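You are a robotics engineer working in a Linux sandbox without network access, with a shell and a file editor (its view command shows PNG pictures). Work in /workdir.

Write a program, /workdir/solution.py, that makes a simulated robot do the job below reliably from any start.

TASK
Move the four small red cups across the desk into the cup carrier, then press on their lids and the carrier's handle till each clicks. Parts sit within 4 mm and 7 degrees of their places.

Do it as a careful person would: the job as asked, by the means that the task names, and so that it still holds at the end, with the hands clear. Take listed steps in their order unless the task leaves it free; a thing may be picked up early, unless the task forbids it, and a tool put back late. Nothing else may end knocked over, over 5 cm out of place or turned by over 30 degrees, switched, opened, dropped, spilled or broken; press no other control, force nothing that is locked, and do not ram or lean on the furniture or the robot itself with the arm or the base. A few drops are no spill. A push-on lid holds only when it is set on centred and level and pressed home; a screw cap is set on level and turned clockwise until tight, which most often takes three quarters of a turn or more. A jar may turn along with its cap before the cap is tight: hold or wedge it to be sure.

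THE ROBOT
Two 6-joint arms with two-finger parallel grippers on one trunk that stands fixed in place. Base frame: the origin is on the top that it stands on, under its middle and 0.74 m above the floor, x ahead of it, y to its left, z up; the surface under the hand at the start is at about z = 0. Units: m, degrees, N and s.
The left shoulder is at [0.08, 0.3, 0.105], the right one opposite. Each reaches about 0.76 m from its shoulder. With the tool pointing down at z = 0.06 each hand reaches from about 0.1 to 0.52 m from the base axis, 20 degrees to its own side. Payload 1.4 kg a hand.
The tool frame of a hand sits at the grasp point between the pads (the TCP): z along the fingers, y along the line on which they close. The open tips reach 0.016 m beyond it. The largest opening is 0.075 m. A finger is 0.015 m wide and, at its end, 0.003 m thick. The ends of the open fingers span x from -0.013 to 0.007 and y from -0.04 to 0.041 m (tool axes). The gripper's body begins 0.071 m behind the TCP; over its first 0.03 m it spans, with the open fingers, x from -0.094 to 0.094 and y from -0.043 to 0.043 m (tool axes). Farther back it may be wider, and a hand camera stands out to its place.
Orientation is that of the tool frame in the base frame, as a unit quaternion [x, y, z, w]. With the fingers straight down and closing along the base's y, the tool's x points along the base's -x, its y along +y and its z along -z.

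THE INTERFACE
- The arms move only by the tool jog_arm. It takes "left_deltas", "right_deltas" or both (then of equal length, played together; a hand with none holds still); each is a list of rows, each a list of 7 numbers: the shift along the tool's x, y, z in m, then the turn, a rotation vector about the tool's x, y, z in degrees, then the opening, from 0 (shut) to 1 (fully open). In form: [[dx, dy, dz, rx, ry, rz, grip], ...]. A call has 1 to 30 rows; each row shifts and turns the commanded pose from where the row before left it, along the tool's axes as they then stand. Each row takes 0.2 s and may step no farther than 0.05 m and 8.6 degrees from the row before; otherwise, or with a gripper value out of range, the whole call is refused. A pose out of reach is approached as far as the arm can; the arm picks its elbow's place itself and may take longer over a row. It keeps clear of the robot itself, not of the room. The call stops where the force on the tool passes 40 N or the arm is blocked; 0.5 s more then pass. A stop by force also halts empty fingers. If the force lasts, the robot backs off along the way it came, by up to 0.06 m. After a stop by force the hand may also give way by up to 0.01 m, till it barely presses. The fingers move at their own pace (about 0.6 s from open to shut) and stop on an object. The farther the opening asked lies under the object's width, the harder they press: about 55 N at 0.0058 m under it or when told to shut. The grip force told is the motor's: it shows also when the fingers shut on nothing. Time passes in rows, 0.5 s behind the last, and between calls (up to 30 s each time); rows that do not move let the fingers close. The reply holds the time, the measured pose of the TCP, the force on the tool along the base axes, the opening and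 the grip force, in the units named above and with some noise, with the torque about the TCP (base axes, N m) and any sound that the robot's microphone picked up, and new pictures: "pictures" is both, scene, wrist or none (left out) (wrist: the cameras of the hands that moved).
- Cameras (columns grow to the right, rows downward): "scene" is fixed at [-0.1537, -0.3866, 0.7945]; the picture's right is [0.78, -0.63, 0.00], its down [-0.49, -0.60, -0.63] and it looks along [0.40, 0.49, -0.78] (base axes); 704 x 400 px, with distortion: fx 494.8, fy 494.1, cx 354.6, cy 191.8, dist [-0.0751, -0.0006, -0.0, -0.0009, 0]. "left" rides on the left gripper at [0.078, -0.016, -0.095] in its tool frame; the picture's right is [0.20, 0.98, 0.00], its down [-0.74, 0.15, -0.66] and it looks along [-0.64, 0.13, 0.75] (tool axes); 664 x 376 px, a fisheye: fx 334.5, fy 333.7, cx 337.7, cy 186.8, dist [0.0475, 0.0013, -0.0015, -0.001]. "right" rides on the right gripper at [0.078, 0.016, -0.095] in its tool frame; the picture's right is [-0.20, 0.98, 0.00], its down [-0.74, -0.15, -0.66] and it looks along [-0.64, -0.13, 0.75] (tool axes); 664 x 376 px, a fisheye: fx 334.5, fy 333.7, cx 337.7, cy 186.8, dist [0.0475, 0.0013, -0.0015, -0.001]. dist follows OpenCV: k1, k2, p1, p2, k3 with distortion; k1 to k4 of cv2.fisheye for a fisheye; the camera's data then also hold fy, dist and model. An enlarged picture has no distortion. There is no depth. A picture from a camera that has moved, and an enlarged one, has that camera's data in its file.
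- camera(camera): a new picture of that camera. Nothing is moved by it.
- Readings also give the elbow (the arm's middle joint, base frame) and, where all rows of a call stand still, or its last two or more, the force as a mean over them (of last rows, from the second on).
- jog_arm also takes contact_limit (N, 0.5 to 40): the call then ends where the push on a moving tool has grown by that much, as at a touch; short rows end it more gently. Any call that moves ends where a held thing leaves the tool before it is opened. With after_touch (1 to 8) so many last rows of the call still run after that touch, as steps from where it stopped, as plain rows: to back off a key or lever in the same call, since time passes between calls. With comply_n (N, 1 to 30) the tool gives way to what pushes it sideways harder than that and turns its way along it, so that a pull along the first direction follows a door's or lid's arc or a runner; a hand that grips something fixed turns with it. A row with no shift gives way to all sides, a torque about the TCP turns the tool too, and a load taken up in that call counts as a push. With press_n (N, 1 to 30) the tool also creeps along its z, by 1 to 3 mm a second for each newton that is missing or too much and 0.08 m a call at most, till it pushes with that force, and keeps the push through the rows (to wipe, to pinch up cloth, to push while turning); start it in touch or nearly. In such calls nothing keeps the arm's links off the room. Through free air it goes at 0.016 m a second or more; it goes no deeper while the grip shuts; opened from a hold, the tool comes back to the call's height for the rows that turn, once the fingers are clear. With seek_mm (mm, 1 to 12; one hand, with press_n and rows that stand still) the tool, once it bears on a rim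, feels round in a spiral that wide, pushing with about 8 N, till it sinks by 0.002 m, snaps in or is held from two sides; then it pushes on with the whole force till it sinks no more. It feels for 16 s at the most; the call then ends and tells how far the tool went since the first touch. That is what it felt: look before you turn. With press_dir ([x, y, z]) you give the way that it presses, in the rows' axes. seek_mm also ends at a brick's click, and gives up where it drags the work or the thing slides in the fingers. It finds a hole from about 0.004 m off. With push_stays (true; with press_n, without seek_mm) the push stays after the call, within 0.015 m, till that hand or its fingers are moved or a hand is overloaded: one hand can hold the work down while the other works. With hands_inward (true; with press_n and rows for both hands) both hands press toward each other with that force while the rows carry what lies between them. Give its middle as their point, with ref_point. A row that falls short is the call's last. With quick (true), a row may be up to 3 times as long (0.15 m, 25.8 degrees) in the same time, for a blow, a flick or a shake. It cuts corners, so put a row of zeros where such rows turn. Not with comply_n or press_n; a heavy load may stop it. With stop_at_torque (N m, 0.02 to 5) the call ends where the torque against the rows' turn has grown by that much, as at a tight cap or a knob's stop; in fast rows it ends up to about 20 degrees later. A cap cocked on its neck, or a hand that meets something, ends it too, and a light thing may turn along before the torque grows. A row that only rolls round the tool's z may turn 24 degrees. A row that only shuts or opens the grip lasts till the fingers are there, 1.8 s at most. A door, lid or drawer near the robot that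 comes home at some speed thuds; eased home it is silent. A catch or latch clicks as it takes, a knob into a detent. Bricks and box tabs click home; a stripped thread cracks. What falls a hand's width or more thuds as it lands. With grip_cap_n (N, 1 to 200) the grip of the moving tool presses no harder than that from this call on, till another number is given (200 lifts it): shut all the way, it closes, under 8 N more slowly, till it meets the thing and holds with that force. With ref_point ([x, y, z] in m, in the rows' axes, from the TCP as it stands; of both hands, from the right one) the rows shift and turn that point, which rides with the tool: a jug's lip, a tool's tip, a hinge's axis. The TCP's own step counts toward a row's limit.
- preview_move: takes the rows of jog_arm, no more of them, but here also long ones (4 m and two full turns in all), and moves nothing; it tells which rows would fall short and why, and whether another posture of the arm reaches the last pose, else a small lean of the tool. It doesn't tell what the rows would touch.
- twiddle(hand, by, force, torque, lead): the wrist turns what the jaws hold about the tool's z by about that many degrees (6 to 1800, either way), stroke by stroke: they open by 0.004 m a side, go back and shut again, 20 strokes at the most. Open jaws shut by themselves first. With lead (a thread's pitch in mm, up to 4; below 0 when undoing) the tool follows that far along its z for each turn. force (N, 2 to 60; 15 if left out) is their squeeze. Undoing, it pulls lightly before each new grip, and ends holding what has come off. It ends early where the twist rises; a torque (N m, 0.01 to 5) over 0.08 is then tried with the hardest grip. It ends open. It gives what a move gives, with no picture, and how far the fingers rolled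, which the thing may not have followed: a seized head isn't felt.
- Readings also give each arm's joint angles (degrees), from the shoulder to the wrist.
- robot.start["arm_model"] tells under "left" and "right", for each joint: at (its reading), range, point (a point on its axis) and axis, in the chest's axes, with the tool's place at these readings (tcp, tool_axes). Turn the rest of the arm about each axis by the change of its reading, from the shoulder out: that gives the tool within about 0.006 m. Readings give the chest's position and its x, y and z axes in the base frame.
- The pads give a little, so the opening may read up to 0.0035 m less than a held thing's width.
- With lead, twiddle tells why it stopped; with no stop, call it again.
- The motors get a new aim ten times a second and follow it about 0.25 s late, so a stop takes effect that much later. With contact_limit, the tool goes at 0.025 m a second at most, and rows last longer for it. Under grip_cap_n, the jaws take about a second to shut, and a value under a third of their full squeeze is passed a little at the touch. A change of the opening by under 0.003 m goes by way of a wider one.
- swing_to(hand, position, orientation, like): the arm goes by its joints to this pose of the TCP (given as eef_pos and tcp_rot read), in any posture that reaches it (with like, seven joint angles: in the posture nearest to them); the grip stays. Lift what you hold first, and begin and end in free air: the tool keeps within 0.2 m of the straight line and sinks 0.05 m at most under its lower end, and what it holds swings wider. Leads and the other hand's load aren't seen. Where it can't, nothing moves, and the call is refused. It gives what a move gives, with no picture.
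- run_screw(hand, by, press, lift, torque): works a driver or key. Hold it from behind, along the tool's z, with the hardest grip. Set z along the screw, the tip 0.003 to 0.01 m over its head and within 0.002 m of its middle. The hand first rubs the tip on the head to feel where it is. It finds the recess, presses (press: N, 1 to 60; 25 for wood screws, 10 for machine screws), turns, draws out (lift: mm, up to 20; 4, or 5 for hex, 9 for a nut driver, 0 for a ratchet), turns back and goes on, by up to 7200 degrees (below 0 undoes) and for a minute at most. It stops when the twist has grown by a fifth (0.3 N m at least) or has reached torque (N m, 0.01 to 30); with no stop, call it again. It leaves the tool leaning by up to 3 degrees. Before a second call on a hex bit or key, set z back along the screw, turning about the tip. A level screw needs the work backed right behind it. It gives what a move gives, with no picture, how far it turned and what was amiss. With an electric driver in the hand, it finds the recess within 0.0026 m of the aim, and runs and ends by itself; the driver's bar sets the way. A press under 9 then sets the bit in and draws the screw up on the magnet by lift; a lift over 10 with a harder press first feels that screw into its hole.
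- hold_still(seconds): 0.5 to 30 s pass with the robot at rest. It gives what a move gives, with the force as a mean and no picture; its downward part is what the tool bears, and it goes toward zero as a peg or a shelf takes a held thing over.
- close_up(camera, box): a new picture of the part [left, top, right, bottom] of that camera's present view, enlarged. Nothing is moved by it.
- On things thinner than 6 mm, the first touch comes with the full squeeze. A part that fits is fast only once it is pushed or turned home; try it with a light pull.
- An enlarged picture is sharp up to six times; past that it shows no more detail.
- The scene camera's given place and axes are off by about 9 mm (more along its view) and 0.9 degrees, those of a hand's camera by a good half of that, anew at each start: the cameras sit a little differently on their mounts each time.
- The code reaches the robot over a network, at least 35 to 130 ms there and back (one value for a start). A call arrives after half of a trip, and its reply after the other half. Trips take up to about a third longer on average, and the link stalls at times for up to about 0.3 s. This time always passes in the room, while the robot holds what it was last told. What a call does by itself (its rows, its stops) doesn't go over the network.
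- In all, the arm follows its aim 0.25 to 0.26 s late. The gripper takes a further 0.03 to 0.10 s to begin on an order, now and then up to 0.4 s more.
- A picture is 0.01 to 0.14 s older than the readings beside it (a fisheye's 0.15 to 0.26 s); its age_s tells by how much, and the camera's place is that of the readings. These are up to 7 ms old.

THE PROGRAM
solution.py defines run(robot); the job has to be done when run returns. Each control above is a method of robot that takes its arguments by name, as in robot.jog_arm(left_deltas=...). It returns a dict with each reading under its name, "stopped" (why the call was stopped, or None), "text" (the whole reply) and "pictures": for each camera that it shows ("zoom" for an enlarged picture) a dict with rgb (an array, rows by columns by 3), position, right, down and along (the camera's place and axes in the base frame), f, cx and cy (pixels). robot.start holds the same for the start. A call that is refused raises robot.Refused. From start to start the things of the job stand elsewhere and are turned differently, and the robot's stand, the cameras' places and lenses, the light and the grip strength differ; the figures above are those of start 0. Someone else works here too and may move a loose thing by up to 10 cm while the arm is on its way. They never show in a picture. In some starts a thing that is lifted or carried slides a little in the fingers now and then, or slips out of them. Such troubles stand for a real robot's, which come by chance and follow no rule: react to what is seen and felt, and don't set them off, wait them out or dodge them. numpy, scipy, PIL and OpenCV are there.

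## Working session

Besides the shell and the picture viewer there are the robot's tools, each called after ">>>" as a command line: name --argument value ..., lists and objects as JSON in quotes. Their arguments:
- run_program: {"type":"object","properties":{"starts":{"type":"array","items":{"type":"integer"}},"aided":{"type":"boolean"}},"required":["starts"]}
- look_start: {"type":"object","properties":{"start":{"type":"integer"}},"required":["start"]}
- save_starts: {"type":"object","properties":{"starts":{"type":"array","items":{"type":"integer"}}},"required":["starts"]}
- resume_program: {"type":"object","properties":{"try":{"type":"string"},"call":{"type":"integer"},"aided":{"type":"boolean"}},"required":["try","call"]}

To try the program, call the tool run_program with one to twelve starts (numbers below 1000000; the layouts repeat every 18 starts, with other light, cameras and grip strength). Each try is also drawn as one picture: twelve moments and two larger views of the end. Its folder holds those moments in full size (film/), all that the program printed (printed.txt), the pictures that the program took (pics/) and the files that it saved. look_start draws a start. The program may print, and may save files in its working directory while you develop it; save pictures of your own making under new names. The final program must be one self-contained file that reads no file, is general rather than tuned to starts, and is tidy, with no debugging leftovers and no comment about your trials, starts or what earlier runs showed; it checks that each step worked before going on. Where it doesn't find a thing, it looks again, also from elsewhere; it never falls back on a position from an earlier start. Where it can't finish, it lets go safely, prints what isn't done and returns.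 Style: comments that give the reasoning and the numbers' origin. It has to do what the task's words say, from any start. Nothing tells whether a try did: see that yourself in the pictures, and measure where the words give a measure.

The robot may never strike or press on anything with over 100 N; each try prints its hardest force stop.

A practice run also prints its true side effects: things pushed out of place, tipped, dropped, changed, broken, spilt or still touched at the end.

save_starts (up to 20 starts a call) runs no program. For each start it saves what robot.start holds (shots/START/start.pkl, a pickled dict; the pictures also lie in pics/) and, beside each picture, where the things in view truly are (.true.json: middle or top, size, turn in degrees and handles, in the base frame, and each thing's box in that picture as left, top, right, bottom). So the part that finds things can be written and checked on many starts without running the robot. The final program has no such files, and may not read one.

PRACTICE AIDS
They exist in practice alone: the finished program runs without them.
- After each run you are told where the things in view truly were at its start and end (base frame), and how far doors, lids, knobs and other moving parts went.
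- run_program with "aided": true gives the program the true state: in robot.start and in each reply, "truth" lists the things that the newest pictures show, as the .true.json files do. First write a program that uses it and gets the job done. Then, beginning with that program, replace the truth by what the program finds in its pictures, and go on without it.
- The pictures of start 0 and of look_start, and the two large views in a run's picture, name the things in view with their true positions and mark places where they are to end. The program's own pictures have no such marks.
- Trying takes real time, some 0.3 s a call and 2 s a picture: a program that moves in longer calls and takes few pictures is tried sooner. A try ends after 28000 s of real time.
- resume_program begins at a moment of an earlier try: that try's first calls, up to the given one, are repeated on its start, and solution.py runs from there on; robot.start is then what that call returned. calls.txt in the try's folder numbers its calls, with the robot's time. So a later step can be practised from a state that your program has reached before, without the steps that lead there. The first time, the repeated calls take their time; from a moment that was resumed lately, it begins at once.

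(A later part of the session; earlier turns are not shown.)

```bash
cd /workdir/dev; cat build.sh; cat t34.py; cat src/10_head.py; cat src/20_shapes.py
```

```text
#!/bin/bash
cd /workdir; cat dev/src/[0-9]*.py "$@" > solution.py; python3 -c "import ast;ast.parse(open('solution.py').read())"
from lib import *
import re,sys
oc=View.contrast; K=[1.0]
def contrast(s,points,normals,cues,reach):
    if reach==1.8: reach=np.where(cues==ORANGE,K[0],1.8)[:,None]
    return oc(s,points,normals,cues,reach)
View.contrast=contrast
rows={}
for r in ['34:1002','32:252','32:227','30:205','29:101','29:119','32:217','30:206','32:233','32:218','32:232','30:211']:
    L=open(rundir(r)+'/log.txt').read().split('\n'); V=views(r)
    for key,spread,search in (('follow<take handle',(0.006,0.006,0.004,0.04,0.04,0.04),0.005),('sits<put handle',[0.003]*3+[0.06]*3,0.004),('sits<review handle',[0.003]*3+[0.06]*3,0.004)):
      for n in [int(re.match(r'   v(\d+)',l).group(1)) for l in L if key in l]:
        v=V[n]; v.cues[...,HIDDEN]=v.mask; f=[f for f in v.fits if f[0]=='Handle'][0 if 'sits' in key else -1]
        res=[]
        for k in (1.8,2.6,3.4):
            K[0]=k; res.append(v.fit(HANDLE,f[2],spread,search))
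        rows.setdefault(key,[]).append([q.support for q in res]+[length((q.p+q.R[:,2]*.09)-(res[0].p+res[0].R[:,2]*.09))*1e3 for q in res[1:]])
np.set_printoptions(precision=2)
for k,v in rows.items():
    v=np.array(v); v=v[np.argsort(v[:,0])]; print(k,len(v)); print(v[:12].T); print('median',np.median(v,0),'max',v.max(0))
"""Puts four cups into a carrier, clicks their lids on, and clicks the carrier's handle in.

The joints are soft and the readings lie millimetres and degrees off the truth, so no place is
taken on trust: the hand's camera measures the held part and its seat in one picture, by fitting
their known outlines to the picture's edges, and the hand moves by the difference.
Lengths are in metres, angles in radians unless they are said to be degrees.
"""
from contextlib import suppress

import cv2
import numpy as np
from scipy.optimize import least_squares
from scipy.spatial.transform import Rotation

X, Y, Z = np.eye(3)
DEG = np.pi / 180


class Setback(Exception):
    """Something is not as expected, so the step begins anew with a fresh look."""


class Failed(Exception):
    """The job cannot be finished; the text says why."""


# ------------------------------------------------------------------------------------ geometry

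def length(v):
    return np.linalg.norm(v, axis=-1)


def unit(v):
    return v / (length(v)[..., None] + 1e-12)


def turn(vector):
    """Rotation matrix of a rotation vector."""
    return cv2.Rodrigues(np.asarray(vector, float))[0]


def turn_vector(matrix):
    return Rotation.from_matrix(matrix).as_rotvec()


def swing(a, b):
    """The shortest rotation, as a vector, that lays the unit vector a on b."""
    axis = np.cross(a, b)
    return unit(axis) * np.arctan2(length(axis), a @ b)


def heading(v):
    return np.arctan2(v[1], v[0])


def grid(*axes):
    return np.stack(np.meshgrid(*axes, indexing='ij'), -1).reshape(-1, len(axes))


def pointing(yaw, pitch):
    """Tool axes with a level closing line and the fingers leaning by pitch toward yaw."""
    return turn(yaw * Z) @ turn((np.pi - pitch) * Y)


class Pose:
    """A place p with axes R (as columns). Calling it takes points from its frame to the outer one."""

    def __init__(self, p=(0, 0, 0), R=np.eye(3)):
        self.p, self.R = np.array(p, float), np.array(R, float)

    def __call__(self, points):
        return points @ self.R.T + self.p

    def __matmul__(self, other):
        return Pose(self(other.p), self.R @ other.R)

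    def inverse(self):
        return Pose(-self.p @ self.R, self.R.T)

    def moved(self, shift, rotation=(0, 0, 0)):
        """Shifted, and turned about its own origin, both in the outer frame's axes."""
        return Pose(self.p + shift, turn(rotation) @ self.R)

    def less(self, other):
        """The shift and the rotation vector that take the other pose to this one."""
        return np.r_[self.p - other.p, turn_vector(self.R @ other.R.T)]


# -------------------------------------------------------------------------------------- shapes
# Sizes of the kit's parts and of the fingers, measured in enlarged pictures. A part's origin is
# the middle of its foot. outline(eye) gives points on its visible edges, the outward normals there
# and the colour cue that falls off across each; solid(points) tells which points lie within it.
#   lean     how far off upright it may stand, as the spread of a fit
#   support  the share of its outline that must lie on edges for it to count as found
#   hull     points on its outside, for keeping it clear of things while it is carried
#   gaps     the least and the greatest finger gap at which it is held: its width, less the give
#   squeeze  the grip in N: light for the paper cup, firm for what is pressed home through the fingers
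#   entry    how far its foot sinks from the edge of its seat until it is home
#   stages   the heights over that edge at which the camera measures it against its seat

DARK, RED, ORANGE, GREY, HIDDEN = range(5)
MAT = 0.010                # top of the mat; the bare desk is at 0


def edge(eye, points, tangents, outward, cue, bulge=0.0):
    """One stretch of outline; bulge is the radius to which the edge is rounded."""
    normals = unit(np.cross(tangents, points - eye))
    normals *= np.copysign(1, (normals * outward).sum(-1))[:, None]
    return points + bulge * normals, normals, np.full(len(points), cue)


def ring(eye, centre, radius, cue, bulge=0.0, count=48, facing=1):
    angle = (np.arange(count) + 0.5) * 2 * np.pi / count
    out = np.c_[np.cos(angle), np.sin(angle), 0 * angle]
    return edge(eye, centre + radius * out, np.cross(Z, out), facing * out, cue, bulge)


def line(eye, a, b, outward, cue, step=0.004):
    count = max(2, round(length(np.subtract(b, a)) / step))
    share = (np.arange(count)[:, None] + 0.5) / count
    return edge(eye, a + share * np.subtract(b, a), np.subtract(b, a), outward, cue)


def hoops(*sizes):
    """Eight points on each of these circles (radius, z)."""
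    return np.array([(r * np.cos(a), r * np.sin(a), z) for r, z in sizes for a in np.arange(8) * np.pi / 4])


def joined(stretches):
    return tuple(np.concatenate(column) for column in zip(*stretches))


def visible(shape, eye):
    """The shape's outline, less what the shape itself covers."""
    points, normals, cues = shape.outline(eye)
    steps = np.r_[0.0005:0.012:0.001, 0.012:0.13:0.003][:, None, None]
    beside, sight = points + 0.0002 * normals, unit(eye - points)
    shown = ~shape.solid(beside + steps * sight).any(0)
    if shape.cue in (DARK, ORANGE):            # all of one colour: an edge also needs a free background
        shown &= ~shape.solid(beside - steps * sight).any(0)
    return points[shown], normals[shown], cues[shown]


class Cup:
    name, cue, radius, height = 'cup', RED, 0.0295, 0.076
    lean, support = 0.04, 0.6
    hull, gaps, squeeze = hoops((0.022, 0), (0.026, 0.038), (0.03, 0.076)), (0.042, 0.06), 6
    entry, stages = 0.0335, (0.025, 0.008, 0.004)
    rim, foot, flare = 0.02845, 0.02065, 0.1048      # middle of the rolled rim; wall r = foot + flare z

    def outline(self, eye):
        # The wall's two sides as seen from the eye are where its tangent planes touch the cone.
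        cosine = np.clip((self.foot + self.flare * eye[2]) / max(length(eye[:2]), 1e-6), -1, 1)
        points, normals, cues = ring(eye, (self.height - 0.001) * Z, self.rim, GREY, 0.001, 64)
        # Between them the rim is seen against the wall, so there it is the red that ends.
        near = unit(points[:, :2]) @ unit(eye[:2]) > cosine + 0.1
        normals[near], cues[near] = -normals[near], RED
        # The red print begins 2.3 mm above the foot.
        stretches = [(points, normals, cues), ring(eye, 0.0023 * Z, 0.0209, RED)]
        for angle in heading(eye) + np.array([-1, 1]) * np.arccos(cosine):
            out = turn(angle * Z) @ X
            ends = [(self.foot + self.flare * z) * out + z * Z for z in (0.006, 0.068)]
            stretches.append(line(eye, *ends, out, RED))
        return joined(stretches)

    def solid(self, points):
        z = points[..., 2]
        return length(points[..., :2]) < np.interp(z, (0, 0.074), (0.0204, 0.0281), 0, 0)


class Lid:
    name, cue, radius, height = 'lid', DARK, 0.031, 0.016
    lean, support = 0.15, 0.78                       # it may lie aslant on the mat's edge
    hull, gaps, squeeze = hoops((0.031, 0), (0.026, 0.016)), (0.046, 0.064), 30
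    entry, stages = 0.006, (0.03, 0.01, 0.005)
    rings = ((0.0305, 0.0005, 0.0005), (0.0287, 0.0046, 0.002), (0.0237, 0.0139, 0.002))  # r, z, bulge

    def outline(self, eye):
        return joined([ring(eye, z * Z, r, DARK, bulge, 64) for r, z, bulge in self.rings])

    def solid(self, points):
        z = points[..., 2]
        radius = np.interp(z, (0, 0.005, 0.0066, 0.0145, 0.0158), (0.0308, 0.0305, 0.0275, 0.0254, 0.0237), 0, 0)
        return length(points[..., :2]) < radius


class Handle:
    """A flat part in its x-z plane: a loop on a stem, which ends in the tab that clicks."""
    name, cue, radius, height = 'handle', ORANGE, 0.036, 0.118
    lean, support = 0.05, 0.7
    hull = np.vstack([grid((-0.012, 0.012), (0,), (0, 0.04)), grid((-0.036, 0.036), (0,), (0.08, 0.118))])
    gaps, squeeze = (0.0025, 0.012), 45
    entry, stages = 0.018, (0.075, 0.03, 0.008, 0.005)
    # Slabs with rounded corners: half width, half thickness, bottom, top, corner radius.
    tab, stem = (0.0079, 0.0024, 0, 0.0182, 0), (0.0118, 0.0035, 0.0182, 0.085, 0)
    loop, window = (0.0359, 0.0035, 0.081, 0.118, 0.008), (0.0265, 0.0035, 0.090, 0.109, 0.003)

    def __init__(self, free):
        self.slabs = [self.stem, self.loop] + [self.tab] * free       # the tab shows only out of a slot

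    def outline(self, eye):
        stretches = []
        for slab in (*self.slabs, self.window):
            (width, half, low, top, corner), sign = slab, -1 if slab is self.window else 1
            middle, inner = (low + top) / 2 * Z, np.array([width - corner, 0, (top - low) / 2 - corner])
            for out, along in ((X, Z), (-X, Z), (Z, X), (-Z, X)):
                side, reach = middle + out * (inner + corner), along * inner
                stretches += [line(eye, side - reach + half * face, side + reach + half * face, sign * out + face,
                                   ORANGE, 0.003) for face in (-Y, Y)]
            # Seen edge on, it ends where the line of sight grazes a corner.
            for quarter in grid((-1, 1), (0,), (-1, 1)) if sign > 0 else ():
                centre = middle + quarter * inner
                out = unit(np.cross(Y, centre - eye))
                out *= np.sign(out @ quarter)
                if (out * quarter >= 0).all():
                    point = centre + corner * out
                    stretches.append(line(eye, point - 0.8 * half * Y, point + 0.8 * half * Y, out, ORANGE, 0.0008))
        return joined(stretches)

    def solid(self, points):
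        def within(width, half, low, top, corner):
            x = np.maximum(np.abs(points[..., 0]) - width + corner, 0)
            z = np.maximum(np.abs(points[..., 2] - (low + top) / 2) - (top - low) / 2 + corner, 0)
            return (np.abs(points[..., 1]) < half) & (np.hypot(x, z) <= corner)
        return np.any([within(*slab) for slab in self.slabs], 0) & ~within(*self.window)


class Seat:
    """The place of a part's foot in the carrier's frame."""

    def __init__(self, shape, place):
        self.shape, self.place, self.filled = shape, place, False


class Carrier:
    """The top plate with four holes and the slot (along x), and the parts that sit in it so far."""
    name, cue, radius, height = 'carrier', GREY, 0.082, 0.037
    lean, support = 0.05, 0.6
    holes = grid((-0.0431, 0.0431), (-0.0431, 0.0431), (0.0035,))     # where the cups' feet rest
    hole_radius, corner, slot = 0.0243, 0.016, (0.008, 0.0025)

    def __init__(self):
        self.seats = ([Seat(CUP, hole) for hole in self.holes]
                      + [Seat(LID, hole + (CUP.height - LID.entry) * Z) for hole in self.holes]
                      + [Seat(HANDLE, (self.height - HANDLE.entry) * Z)])

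    @property
    def parts(self):
        return [(seat.shape, seat.place) for seat in self.seats if seat.filled]

    def empty(self, shape=None):
        """The empty seats, for this shape or for any, in the task's order."""
        return [seat for seat in self.seats if not seat.filled and shape in (None, seat.shape)]

    def outline(self, eye):
        top, straight = self.height * Z, self.radius - self.corner
        stretches = [ring(eye, hole * (1, 1, 0) + top, self.hole_radius, GREY, count=32, facing=-1)
                     for hole in self.holes]
        for out, along in ((X, Y), (-X, Y), (Y, X), (-Y, X)):
            middle = top + self.radius * out
            stretches.append(line(eye, middle - straight * along, middle + straight * along, out, GREY, 0.007))
            middle, reach = top + out * (*self.slot, 0), 0.8 * along * (*self.slot, 0)
            stretches.append(line(eye, middle - reach, middle + reach, out, DARK, 0.002))
        for shape, place in self.parts:
            points, normals, cues = visible(shape, eye - place)
            above = points[:, 2] + place[2] > self.height
            stretches.append((points[above] + place, normals[above], cues[above]))
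        return joined(stretches)

    def solid(self, points):
        inside = np.zeros(points.shape[:-1], bool)
        for shape, place in self.parts:
            inside |= shape.solid(points - place)
        return inside


class Squeezed:
    """A held part: the fingers narrow a paper cup along its y axis, and the plate hides what has sunk in."""

    def __init__(self, shape, gap, sunk=0.0):
        self.shape = FREE_HANDLE if shape is HANDLE else shape
        # A cup's rim measures 0.90 of its own width at a gap of 49 mm, and 0.94 at 52 mm.
        width = 0.28 + 12.7 * gap if shape is CUP else 1
        self.cue, self.height, self.scale, self.sunk = shape.cue, shape.height, np.array([1, width, 1]), sunk

    def outline(self, eye):
        points, normals, cues = self.shape.outline(eye / self.scale)
        above = points[:, 2] > self.sunk - 0.001
        return points[above] * self.scale, unit(normals[above] / self.scale), cues[above]

    def solid(self, points):
        return self.shape.solid(points / self.scale)


class Fingers:
    """Both fingers in the tool frame. Columns: z, x of the back edge, thickness."""
    cue, height, front = DARK, 0.0, 0.0065
    table = np.array([(16, -7.2, 2.4), (13, -9.6, 2.9), (8, -14.3, 3.8), (0, -20.7, 5.2), (-10, -27.3, 7),
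                      (-20, -33.9, 11), (-30, -55, 21), (-43, -94, 28)]) / 1000

    def __init__(self, gap):
        self.gap = gap

    def corners(self, side):
        """The corners of one finger's cross sections: inner back, outer front, inner front, outer back."""
        z, back, thick = self.table.T
        inner, outer = side * self.gap / 2 + 0 * z, side * (self.gap / 2 + thick)
        front = self.front + 0 * z
        return [np.c_[x, y, z] for x, y in ((back, inner), (front, outer), (front, inner), (back, outer))]

    def outline(self, eye):
        stretches = []
        for side in (-1, 1):
            inner, outer, front, _ = self.corners(side)
            stretches += [line(eye, inner[i], inner[i + 1], -side * Y - X, DARK, 0.003) for i in range(5)]
            stretches += [line(eye, outer[i], outer[i + 1], side * Y, DARK, 0.003) for i in range(4)]
            stretches.append(line(eye, front[0], outer[0], Z, DARK))
        return joined(stretches)

    def solid(self, points):
        return np.zeros(points.shape[:-1], bool)


CUP, LID, HANDLE, FREE_HANDLE = Cup(), Lid(), Handle(free=False), Handle(free=True)
```

```bash
cd /workdir/dev; cat src/40_arm.py src/50_desk.py
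```

```text
# ----------------------------------------------------------------------------------------- arm

class Arm:
    """One arm with its hand and camera. Its poses are the readings, corrected by what the camera saw."""
    joints = [0, 1, 3, 4, 5, 6]                # the third joint of the readings does not move
    opening, shut = 0.075, 0.002               # the widest gap, and one that no part leaves
    folded = 159 * DEG                         # the elbow's limit in a move; plans keep some degrees in hand
    reversal = np.array([0.5, 1.5, 1.0, 0.6, 0.4, 0.2])      # how much a joint's turning back is shunned
    # Half the gears' play, measured against the camera. Gravity takes it up in the joints that it loads.
    backlash = np.array([0.15, 0.03, 0.02, 0.03, 0.1, 0.06]) * DEG

    def __init__(self, robot, side):
        self.robot, self.side = robot, side
        model, chest = robot.start['arm_model'][side], np.array(robot.start['chest position'])
        self.zero, self.limits = (np.radians(np.array(model[key])[self.joints]) for key in ('at', 'range'))
        self.pivots = np.array(model['point'])[self.joints] + chest
        self.axes = unit(np.array(model['axis'])[self.joints])
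        self.tool = Pose(model['tcp'] + chest, Rotation.from_matrix(np.array(model['tool_axes']).T).as_matrix())
        self.base = self.pivots[0] * (1, 1, 0)
        self.lead = np.zeros(6)                # command less reading, for each joint
        self.friction = np.ones(6)             # as a multiple of the usual; learnt from the moves
        self.bend = np.zeros(6)                # truth less reading, for each joint
        self.offset = np.zeros(3)              # truth less reading, for the arm's foot
        self.play = np.zeros(6)                # link less motor, for each joint
        self.went = np.zeros(6)                # by how much each joint turned in the last call
        self.grip, self.load, self.held, self.clicks = 1.0, None, None, 0
        self.awake = False                     # whether it has looked round and is calibrated
        self.read(robot.start)
        self.mount = self.given_mount = self.reading.inverse() @ camera_pose(robot.start['pictures'][side])

    # Kinematics.

    def chain(self, angles):
        """The tool's pose at these joint angles, and its Jacobian."""
        frame, axes, pivots = Pose(), [], []
        for axis, pivot, angle in zip(self.axes, self.pivots, angles - self.zero):
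            axes.append(frame.R @ axis)
            pivots.append(frame(pivot))
            rotation = turn(axis * angle)
            frame = frame @ Pose(pivot - rotation @ pivot, rotation)
        tool = frame @ self.tool
        return tool, np.vstack([np.cross(axes, tool.p - pivots).T, np.transpose(axes)])

    def solve(self, pose, angles=None, margin=2.5 * DEG, fold=150 * DEG):
        """Joint angles that bring the tool to this pose with the elbow bent by fold at the most, or None."""
        angles = self.zero if angles is None else angles
        for _ in range(25):
            tool, jacobian = self.chain(angles)
            tool = self.corrected(tool, jacobian)
            error = pose.less(tool)
            if length(error) < 3e-5:
                within = (angles > self.limits[:, 0] + margin) & (angles < self.limits[:, 1] - margin)
                return angles if within.all() and 40 * DEG < angles[2] < fold else None
            step = np.linalg.solve(jacobian.T @ jacobian + 1e-5 * np.eye(6), jacobian.T @ error)
            angles = angles + step / max(1, np.abs(step).max() / 0.4)
        return None

    def corrected(self, tool, jacobian, way=1):
        shift, rotation = (jacobian @ self.bend).reshape(2, 3)
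        return tool.moved(way * (shift + self.offset), way * rotation)

    def bearing(self, point):
        return heading(point - self.base)

    def reachable(self, pose, angles=None, **limits):
        """The pose, leaning outward (about the load's foot) as far as the wrist's limit asks, and its angles."""
        axis, pivot = turn(self.bearing(pose.p) * Z) @ -Y, pose(self.held.p) if self.load else pose.p
        for lean in np.arange(0, 45, 1.5) * DEG:
            leaning = Pose(pivot, turn(lean * axis)) @ pose.moved(-pivot)
            solution = self.solve(leaning, angles, **limits)
            if solution is not None:
                return leaning, solution
        raise Setback(f'the {self.side} hand cannot reach {pose.p.round(3)}')

    def between(self, a, b, share):
        """A pose on the straight line; the hand turns with the arm, so that the wrist stays in range."""
        p = a.p + share * (b.p - a.p)
        first, last = (turn(-self.bearing(end.p) * Z) @ end.R for end in (a, b))
        return Pose(p, turn(self.bearing(p) * Z) @ turn(share * turn_vector(last @ first.T)) @ first)

    # Readings and pictures.

    def read(self, reply):
        def value(name):
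            return np.array(reply[f'{self.side}_{name}'], float)
        self.reading = Pose(value('eef_pos'), Rotation.from_quat(value('tcp_rot')).as_matrix())
        self.angles = np.radians(value('joint angles')[self.joints])
        self.gap, self.force = float(value('finger_gap')), value('contact_force')
        self.jacobian = self.chain(self.angles)[1]
        self.clicks += any(sound in str(reply.get('heard')) for sound in ('click', 'snap'))
        return reply

    @property
    def pose(self):
        return self.corrected(self.reading.moved(*(self.jacobian @ self.play).reshape(2, 3)), self.jacobian)

    def snapshot(self):
        picture = self.robot.camera(camera=self.side)['pictures'][self.side]
        self.reading = camera_pose(picture) @ self.given_mount.inverse()
        return picture, self.reading.moved(*(self.jacobian @ self.play).reshape(2, 3)), self.jacobian, self.gap

    def view(self, snapshot=None, loaded=True):
        """What the hand's camera sees, with the hand itself and its load masked."""
        picture, reading, jacobian, gap = snapshot or self.snapshot()
        tool = self.corrected(reading, jacobian)
        view = View(picture, tool @ self.mount)
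        for side in (-1, 1):
            corners = np.array(Fingers(gap).corners(side))
            for section in range(corners.shape[1] - 1):
                view.hide(tool(corners[:, section:section + 2].reshape(-1, 3)))
        view.hide(tool(grid((-0.094, -0.04, 0.007), np.linspace(-0.07, 0.07, 5), (-0.08, -0.069))))
        if self.load and loaded:
            view.hide(view.outline(Squeezed(self.load, gap), tool @ self.held)[0])
        elif self.load is HANDLE:
            # Its loop stands out in front of the fingers, and tells best how far it has slid.
            view.hide(tool(grid((0.012, 0.04), (0, 0.0035), (-0.05, -0.01))), 12, hidden=0)
        return view

    def calibrate(self, snapshots):
        """Finds how the camera really sits, from the open fingers in pictures with different backgrounds."""
        picture = dict(snapshots[0][0], rgb=np.max([snapshot[0]['rgb'] for snapshot in snapshots], 0))
        fingers = View(picture, self.mount).fit(Fingers(snapshots[0][3]), Pose(), [0.005] * 3 + [0.006] * 3, 0.013)
        if fingers.support < 0.6:
            raise Setback(f'the {self.side} camera does not show its fingers')
        self.mount = fingers.inverse() @ self.mount

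    def anchor(self, sightings, guess, known):
        """Finds the joints' errors from sightings of one thing that lies level on the mat; returns its pose.

        A sighting is a snapshot and the thing's pose in the camera's frame. The guess may be known to be right.
        """
        def level(x):
            return Pose((*(guess.p[:2] + x[9:11]), MAT), turn((heading(guess.R[:, 0]) + x[11]) * Z))

        def misfit(x):
            self.bend, self.offset = x[:6], x[6:9]
            misses = [(self.corrected(*snapshot[1:3]) @ self.mount @ pose).less(level(x))
                      for snapshot, pose in sightings]
            # Each term is divided by its likely error: a sighting is good to 2 mm and half a degree, and of
            # the hand's 2 to 6 degrees most are the wrist's. In the first pose the fingertips are off the least.
            tips = self.corrected(*self.chain(self.zero)).p - self.tool.p
            return np.r_[np.ravel(misses / np.repeat((0.002, 0.5 * DEG), 3)), tips / 0.005,
                         self.bend / np.repeat((0.7 * DEG, 2.5 * DEG), 3),
                         known * x[9:] / (0.002, 0.002, 0.5 * DEG)]

        best = least_squares(misfit, np.zeros(12), x_scale=0.01, loss='soft_l1', f_scale=2).x
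        self.bend, self.offset = best[:6], best[6:9]
        return level(best)

    # Moves.

    def slack(self, point):
        """How far friction lets each joint's reading trail its command; the shoulder's grows with the reach."""
        shoulder = max(2.5 * length((point - self.base)[:2]), 0.35)
        return np.array([0.25, shoulder, 0.75, 0.55, 0.45, 0.5]) * DEG * self.friction

    def jog(self, rows, **options):
        """Plays rows of shift and turn, which nothing should stop, and checks that the load is still there."""
        before, rows = self.reading, [[*map(float, row), self.grip] for row in rows]
        for first in range(0, len(rows), 30):
            reply = self.read(self.robot.jog_arm(**{f'{self.side}_deltas': rows[first:first + 30]}, **options))
            if self.load and self.gap < self.shut:
                name, self.load, self.lead = self.load.name, None, np.zeros(6)
                raise Setback(f'the {name} slipped out of the fingers')
            if reply['stopped'] or 'out of reach' in reply['text']:
                self.lead = np.zeros(6)
                raise Setback(f'the {self.side} hand did not get where it was sent')
        self.went = np.linalg.solve(self.jacobian, self.reading.less(before))
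        self.lead = self.lead - self.went
        self.play = np.clip(self.play - self.went, -self.backlash, self.backlash)

    def can_follow(self, poses):
        """Asks the robot whether it would go through these poses; it keeps well clear of its own body."""
        aims = [self.reading] + [self.corrected(pose, self.jacobian, -1) for pose in poses]
        steps = [a.inverse() @ b for a, b in zip(aims, aims[1:])]
        rows = [[*map(float, np.r_[step.p, turn_vector(step.R) / DEG]), self.grip] for step in steps]
        return 'fall short' not in self.robot.preview_move(**{f'{self.side}_deltas': rows})['text']

    def wait(self, rows, **options):
        self.jog([np.zeros(6)] * rows, **options)

    def move(self, *corners, step=0.03, touch=False):
        """Goes through these poses in straight lines, slowing at each.

        With touch the last pose may lie beyond a stop: the soft joints turn the rest of the way into
        a push of about 0.7 N a millimetre, which lasts till the next move.
        """
        start, play, rows = self.pose, self.play, []
        command = self.reading.moved(*(self.jacobian @ self.lead).reshape(2, 3))
        lead = np.clip(self.lead, -self.slack(start.p), self.slack(start.p))
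        # The model's angles differ a little from the read ones, so the path is taken from the model alone.
        solution = self.solve(start, self.angles, -5 * DEG, np.pi)
        angles = moved_to = self.angles if solution is None else solution
        for corner in corners:
            corner = self.reachable(corner, angles, fold=self.folded)[0]
            size = max(length(corner.p - start.p) / step, length(corner.less(start)[3:]) / (5 * DEG))
            count = int(np.ceil(1.3 * size + 0.5 * (size > 0.3) + 1e-6))
            for share in np.arange(1, count + 1) / count:
                share -= 0.5 * np.sin(2 * np.pi * share) / (2 * np.pi)
                pose, angles = self.reachable(self.between(start, corner, share), angles, fold=self.folded)
                # Each joint's command runs ahead by its slack, in the direction in which it goes.
                moving, way = np.abs(angles - moved_to) > 0.1 * DEG, np.sign(angles - moved_to)
                lead = np.where(moving, way * self.slack(pose.p), lead)
                play = np.where(moving, -way * self.backlash, play)
                moved_to = np.where(moving, angles, moved_to)
                jacobian = self.chain(angles)[1]
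                aim = self.corrected(pose, jacobian, -1).moved(*(jacobian @ (lead - play)).reshape(2, 3))
                # A row may step 0.05 m and 8.6 degrees at the most.
                parts = int(max(length(aim.p - command.p) / 0.048, length(aim.less(command)[3:]) / (8.3 * DEG))) + 1
                for left in range(parts, 0, -1):
                    change = command.inverse() @ aim
                    shift, rotation = change.p / left, turn_vector(change.R) / left
                    rows.append(np.r_[shift, rotation / DEG])
                    command = command @ Pose(shift, turn(rotation))
            start = corner
        self.jog(rows + [np.zeros(6)])
        self.play = play if len(corners) > 1 else self.play
        self.lead = lead + touch * np.linalg.solve(self.jacobian, start.less(self.pose))

    def nudge(self, error, jacobian):
        """One small step against an error that is scaled, like the Jacobian, by what is tolerated.

        A joint that turns back must first cross its dead band, which is known only roughly. So the step
        uses as few joints as will do, prefers those that go on as they went, and falls a little short.
        """
        options = []
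        for used in grid(*[(False, True)] * 6)[1:]:
            part, step = jacobian[:, used] * DEG, np.zeros(6)
            step[used] = np.linalg.solve(part.T @ part + 0.3 * np.eye(used.sum()), part.T @ error) * DEG
            cost = length(error - jacobian @ step) ** 2 + 0.15 * used.sum() + self.reversal @ (step * self.lead < 0)
            options.append((cost, step))
        step = min(options, key=lambda option: option[0])[1]
        way, slack, was = np.sign(step), self.slack(self.reading.p), self.lead
        back = way * was < 0
        ahead = np.where(back, slack - 0.12 * DEG, np.maximum(slack, way * was + 0.06 * DEG * (way * was > slack)))
        self.lead = np.where(way != 0, step + self.play + way * (ahead + self.backlash), was)
        row = (self.jacobian @ (self.lead - was)).reshape(2, 3) @ self.reading.R / 2
        self.jog([np.r_[row[0], row[1] / DEG]] * 2 + [np.zeros(6)] * 2)
        # A joint that has moved stands at the edge of its band, which tells how wide that is.
        went = way * self.went > 0.07 * DEG
        self.friction *= np.where(went, np.clip(way * self.lead / slack, 0.5, 1.8) ** 0.2, 1)
        self.friction = np.clip(self.friction, 0.4, 1.5)
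        self.lead = np.where(went, way * self.slack(self.reading.p), self.lead)

    def settle(self, pose, within, point=np.zeros(3)):
        """Goes to a pose nearby and makes up for what friction leaves at a point of the tool frame."""
        pose = self.reachable(pose, self.angles, fold=self.folded)[0]
        if length(pose(point) - self.pose(point)) > 0.006 or length(pose.less(self.pose)[3:]) > 2.5 * DEG:
            self.move(pose, step=0.01)
        # Height and turns matter less than the place over the desk.
        tolerance = np.array([within, within, 0.003, 1.4 * DEG, 1.4 * DEG, 2 * DEG])
        for _ in range(4):
            now, jacobian = self.pose, self.jacobian.copy()
            error = np.r_[pose(point) - now(point), pose.less(now)[3:]] / tolerance
            # In free air the friction reads as 6 N at the most; more is a touch, against which no step helps.
            if length(error) < 1.4 or self.force[2] > 8:
                break
            jacobian[:3] += np.cross(jacobian[3:].T, now.R @ point).T
            self.nudge(error, jacobian / tolerance[:, None])

    def fingers(self, gap, **options):
        self.grip = float(np.clip(gap / self.opening, 0, 1))
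        self.wait(3, **options)

    def cloud(self, gap, loaded=True):
        """Points on the hand, its camera and its load, in the tool frame, for keeping clear of things."""
        fingers = np.array([Fingers(gap).corners(side) for side in (-1, 1)])
        points = [fingers.reshape(-1, 3), (fingers[:, :2] + fingers[:, 2:]).reshape(-1, 3) / 2,
                  grid(np.linspace(-0.094, 0.006, 6), np.linspace(-0.045, 0.045, 5), (-0.06,)),
                  self.mount.p + grid((-0.04, -0.01, 0.018), (-0.012, 0.012), (-0.005, 0.011))]
        # The wrist is a round body whose axis runs 0.044 m behind the fingers.
        points.append(hoops((0.035, -0.08), (0.035, -0.13), (0.035, -0.18)) - 0.044 * X)
        return np.vstack(points + [self.held(self.load.hull)] if self.load and loaded else points)


# ---------------------------------------------------------------------------------------- desk

class Desk:
    """What is known of the things on the desk, and the ways and grasps that keep clear of them."""
    area = (-0.02, 0.62, -0.30, 0.58)          # what the arms can reach of it: x, x, y, y
    robot = [(0, 0, 0.055, 1.0), (0.06, 0.3, 0.05, 0.2), (0.06, -0.3, 0.05, 0.2)]    # mast and arms' feet

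    def __init__(self):
        self.carrier, self.at, self.home = Carrier(), None, None
        self.loose = {CUP: [], LID: [], HANDLE: []}
        self.tried = []                        # tool poses of the grasps so far; one that failed is shunned
        self.vacant = []                       # places where a close look did not show the expected thing

    def fixtures(self, points):
        """Distance to the leaflet and to the next kit, which stand fixed about the carrier's first place.

        The leaflet is a sloping board 0.42 m wide whose foot is 0.21 m behind the carrier; the next
        kit's parts, up to 0.055 m high, begin 0.31 m to its right.
        """
        x, y, z = np.moveaxis(points - self.home * (1, 1, 0), -1, 0)
        leaflet = np.maximum((0.21 + 0.5 * z - x) * 0.89, np.abs(y - 0.015) - 0.22)
        return np.minimum(leaflet, np.max([y + 0.31, -0.06 - x, z - 0.055], 0))

    def may_hold(self, shape, point, eye):
        """Whether a loose thing can stand there in sight: not in the carrier, the robot or the leaflet."""
        # A seated part looks much like a loose one that lies farther off behind it.
        middle = point + shape.height / 2 * Z
        sight = middle + np.arange(0, 0.3, 0.004)[:, None] * unit(eye - middle)
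        if self.carrier.solid(self.at.inverse()(sight)).any():
            return False
        within = self.at.inverse()(point)
        if np.abs(within[:2]).max() < self.carrier.radius + 0.012:
            return within[2] > 0.008
        return (all(length(point[:2] - post[:2]) > post[2] + 0.015 for post in self.robot)
                and self.fixtures(point * (1, 1, 0)) > 0)

    def note(self, view, shape, area=None, z=MAT, trusted=True):
        """Enters the things of this shape that the view shows at about that height, and returns them."""
        yaws = np.arange(0, 180, 20) * DEG if shape is HANDLE else (0,)
        # In a small area that is searched from close by, a poorer match is no chance match.
        found = view.find(shape, area or self.area, z, yaws, 0.8 if area else 1)
        found = [pose for pose in found if self.may_hold(shape, pose.p, view.pose.p)]
        for pose in found:
            same = [old for old in self.loose[shape] if length((old.p - pose.p)[:2]) < 0.045]
            if trusted or not same:
                self.loose[shape] = [old for old in self.loose[shape] if old not in same] + [pose]
        return found

    def note_all(self, view, trusted=True):
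        for shape in self.loose:
            if self.carrier.empty(shape):
                self.note(view, shape, trusted=trusted)

    def lacks(self, shape):
        """Whether fewer loose things are known than are needed; one at a place found vacant does not count."""
        known = sum(all(length((pose.p - place)[:2]) > 0.02 for place in self.vacant) for pose in self.loose[shape])
        return known < len(self.carrier.empty(shape))

    def forget(self, shape, point):
        self.loose[shape] = [old for old in self.loose[shape] if length((old.p - point)[:2]) > 0.045]

    def posts(self, without=None):
        """Everything in the way as upright cylinders (x, y, radius, top), but for what stands at a point."""
        things = [(shape, pose) for shape, poses in self.loose.items() for pose in poses]
        posts = list(self.robot)
        if self.at:
            things += [(shape, self.at @ Pose(place)) for shape, place in self.carrier.parts]
            plate = self.at(grid(*[(-0.047, 0, 0.047)] * 2, (0,)))
            posts += [(*p[:2], 0.04, MAT + self.carrier.height) for p in plate]
        for shape, pose in things:
            if without is not None and length((pose.p - without)[:2]) < 0.03:
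                continue
            if shape is HANDLE:
                row = pose(grid(np.linspace(-0.03, 0.03, 7), (0,), (0,)))
                posts += [(*p[:2], 0.008, pose.p[2] + shape.height) for p in row]
            else:
                posts.append((*pose.p[:2], shape.radius, pose.p[2] + shape.height))
        return np.array(posts)

    def clearance(self, points, without=None):
        posts = self.posts(without)
        beside = length(points[:, None, :2] - posts[:, :2]) - posts[:, 2]
        above = points[:, 2:] - posts[:, 3]
        gaps = np.where((beside > 0) & (above > 0), np.hypot(beside, above), np.maximum(beside, above))
        return min(gaps.min(), self.fixtures(points).min()) if self.at else gaps.min()

    def route(self, arm, goal):
        """Corners of a way up, across and down to the goal: the shortest that clears everything by 0.02 m."""
        start, cloud, options = arm.pose, arm.cloud(arm.gap), []
        middle = arm.between(start, goal, 0.5)
        outward = turn(arm.bearing(middle.p) * Z) @ X
        lowest = max(start.p[2], goal.p[2])
        for top in np.arange(lowest, max(lowest, 0.23) + 0.005, 0.02):
            for bow in (0, -0.05, -0.1, 0.05, 0.1):
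                corners = [start, middle.moved(bow * outward), goal] if bow else [start, goal]
                try:
                    corners = [arm.reachable(pose.moved((top - pose.p[2]) * Z), arm.angles)[0] for pose in corners]
                    legs = list(zip(corners, corners[1:]))
                    poses = [arm.reachable(arm.between(a, b, share), arm.angles)[0]
                             for a, b in legs for share in np.linspace(0, 1, 13)]
                except Setback:
                    continue
                clear = min(self.clearance(pose(cloud)) for pose in poses)
                cost = sum(length(b.p - a.p) for a, b in legs) + 2 * top + 30 * max(0.02 - clear, 0)
                options.append((cost, corners))
                if clear >= 0.02:
                    break
            if options and clear >= 0.02:
                break
        if not options:
            raise Setback(f'the {arm.side} hand has no way to {goal.p.round(3)}')
        corners = min(options, key=lambda option: option[0])[1]
        # A rise or a descent of a few millimetres is made on the way across.
        return corners[int(corners[0].p[2] - start.p[2] < 0.004):-1] + [corners[-1]] * int(
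            corners[-1].p[2] - goal.p[2] > 0.004) + [goal]

    def grasps(self, arm, thing, seat):
        """The ways in which this arm can hold the thing and bring it to its seat, best first.

        Each is a cost, about 1 for each millimetre of room that is lacking, and the tool's pose in the
        thing's frame.
        """
        shape, bearing = seat.shape, arm.bearing(thing.p)
        cloud, options, frame = arm.cloud(arm.opening, loaded=False), [], gripping_frame(shape, thing)
        yaws = (0, np.pi) if shape is HANDLE else bearing + np.arange(-90, 91, 15) * DEG
        # Leaning adds reach; low over the desk, more than 30 degrees would bring the camera down on things.
        for pitch, yaw in grid(range(0, 41 if shape is HANDLE else 31, 5), yaws):
            hold = pinch(shape, yaw, pitch * DEG)
            tool = frame @ hold
            clear = min(self.clearance(tool(cloud) + rise * Z, thing.p) for rise in (0, 0.03))
            aside = np.arccos(np.cos(heading(-tool.R[:, 0]) - bearing)) / DEG
            # On a lid that lies aslant the closing line should be level, or a finger lands on the mat.
            slant = abs(tool.R[2, 1]) / DEG
            cost = abs(pitch - 14) / 5 + aside / 30 + slant / 2 + 1000 * max(0.015 - clear, 0)
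            # A grasp within 0.02 m and 12 degrees of one that was tried is much the same one.
            cost += 3 * sum(length(tool.less(old) / np.repeat((0.02, 12 * DEG), 3)) < 1 for old in self.tried)
            options.append((cost, hold, pitch * DEG))
        # The robot stops an arm that passes within 0.11 m of the mast, or reaches that near the other's foot.
        room = min(length(np.linspace(arm.base, thing.p, 20)[:, :2]).min() - 0.115,
                   length((thing.p - arm.base * (1, -1, 1))[:2]) - 0.18)
        for cost, hold, pitch in sorted(options, key=lambda option: option[0]):
            poses = leeway(frame @ hold)
            if shape is not HANDLE:
                place = self.at(seat.place) + (shape.entry + 0.015) * Z
                poses.append(Pose(place) @ pinch(shape, arm.bearing(place), pitch - 2 * DEG))
            if all(arm.solve(pose, fold=arm.folded - 4 * DEG) is not None for pose in poses):
                yield cost + 300 * max(-room, 0), hold


def around(point, reach):
    return point[0] - reach, point[0] + reach, point[1] - reach, point[1] + reach


def leeway(tool):
    """The poses that a grasp may take: it begins higher up, its aim sinks, and closer looks shift it."""
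    return [tool.moved(shift) for shift in (0.03 * Z, *grid((-0.004, 0.004), (-0.004, 0.004), (-0.009,)))]


def gripping_frame(shape, thing):
    """A thing's pose; for a round one without its spin, which the camera cannot see."""
    return thing if shape is HANDLE else Pose(thing.p, turn(swing(Z, thing.R[:, 2])))


def pinch(shape, yaw, pitch):
    """The tool's pose in the frame of a thing that it holds."""
    if shape is CUP:
        # The rim is the widest part; it lies 23 mm above the fingertips, which leaves it room to slide.
        point, height = np.array([-0.006, 0, -0.007]), CUP.height
    elif shape is LID:
        # The skirt is only 6 mm high, so the tips go down to the desk; they touch 3 mm before they seem to.
        point, height = np.array([0, 0, 0.013]), 0.003 + 0.003 * np.cos(pitch) + 0.0055 * np.sin(pitch)
    else:
        # The pads lie across both bars of the loop, so that it cannot swing.
        point, height = np.array([-0.004, 0, 0]), 0.083
    axes = pointing(yaw, pitch)
    return Pose(height * Z - axes @ point, axes)
```

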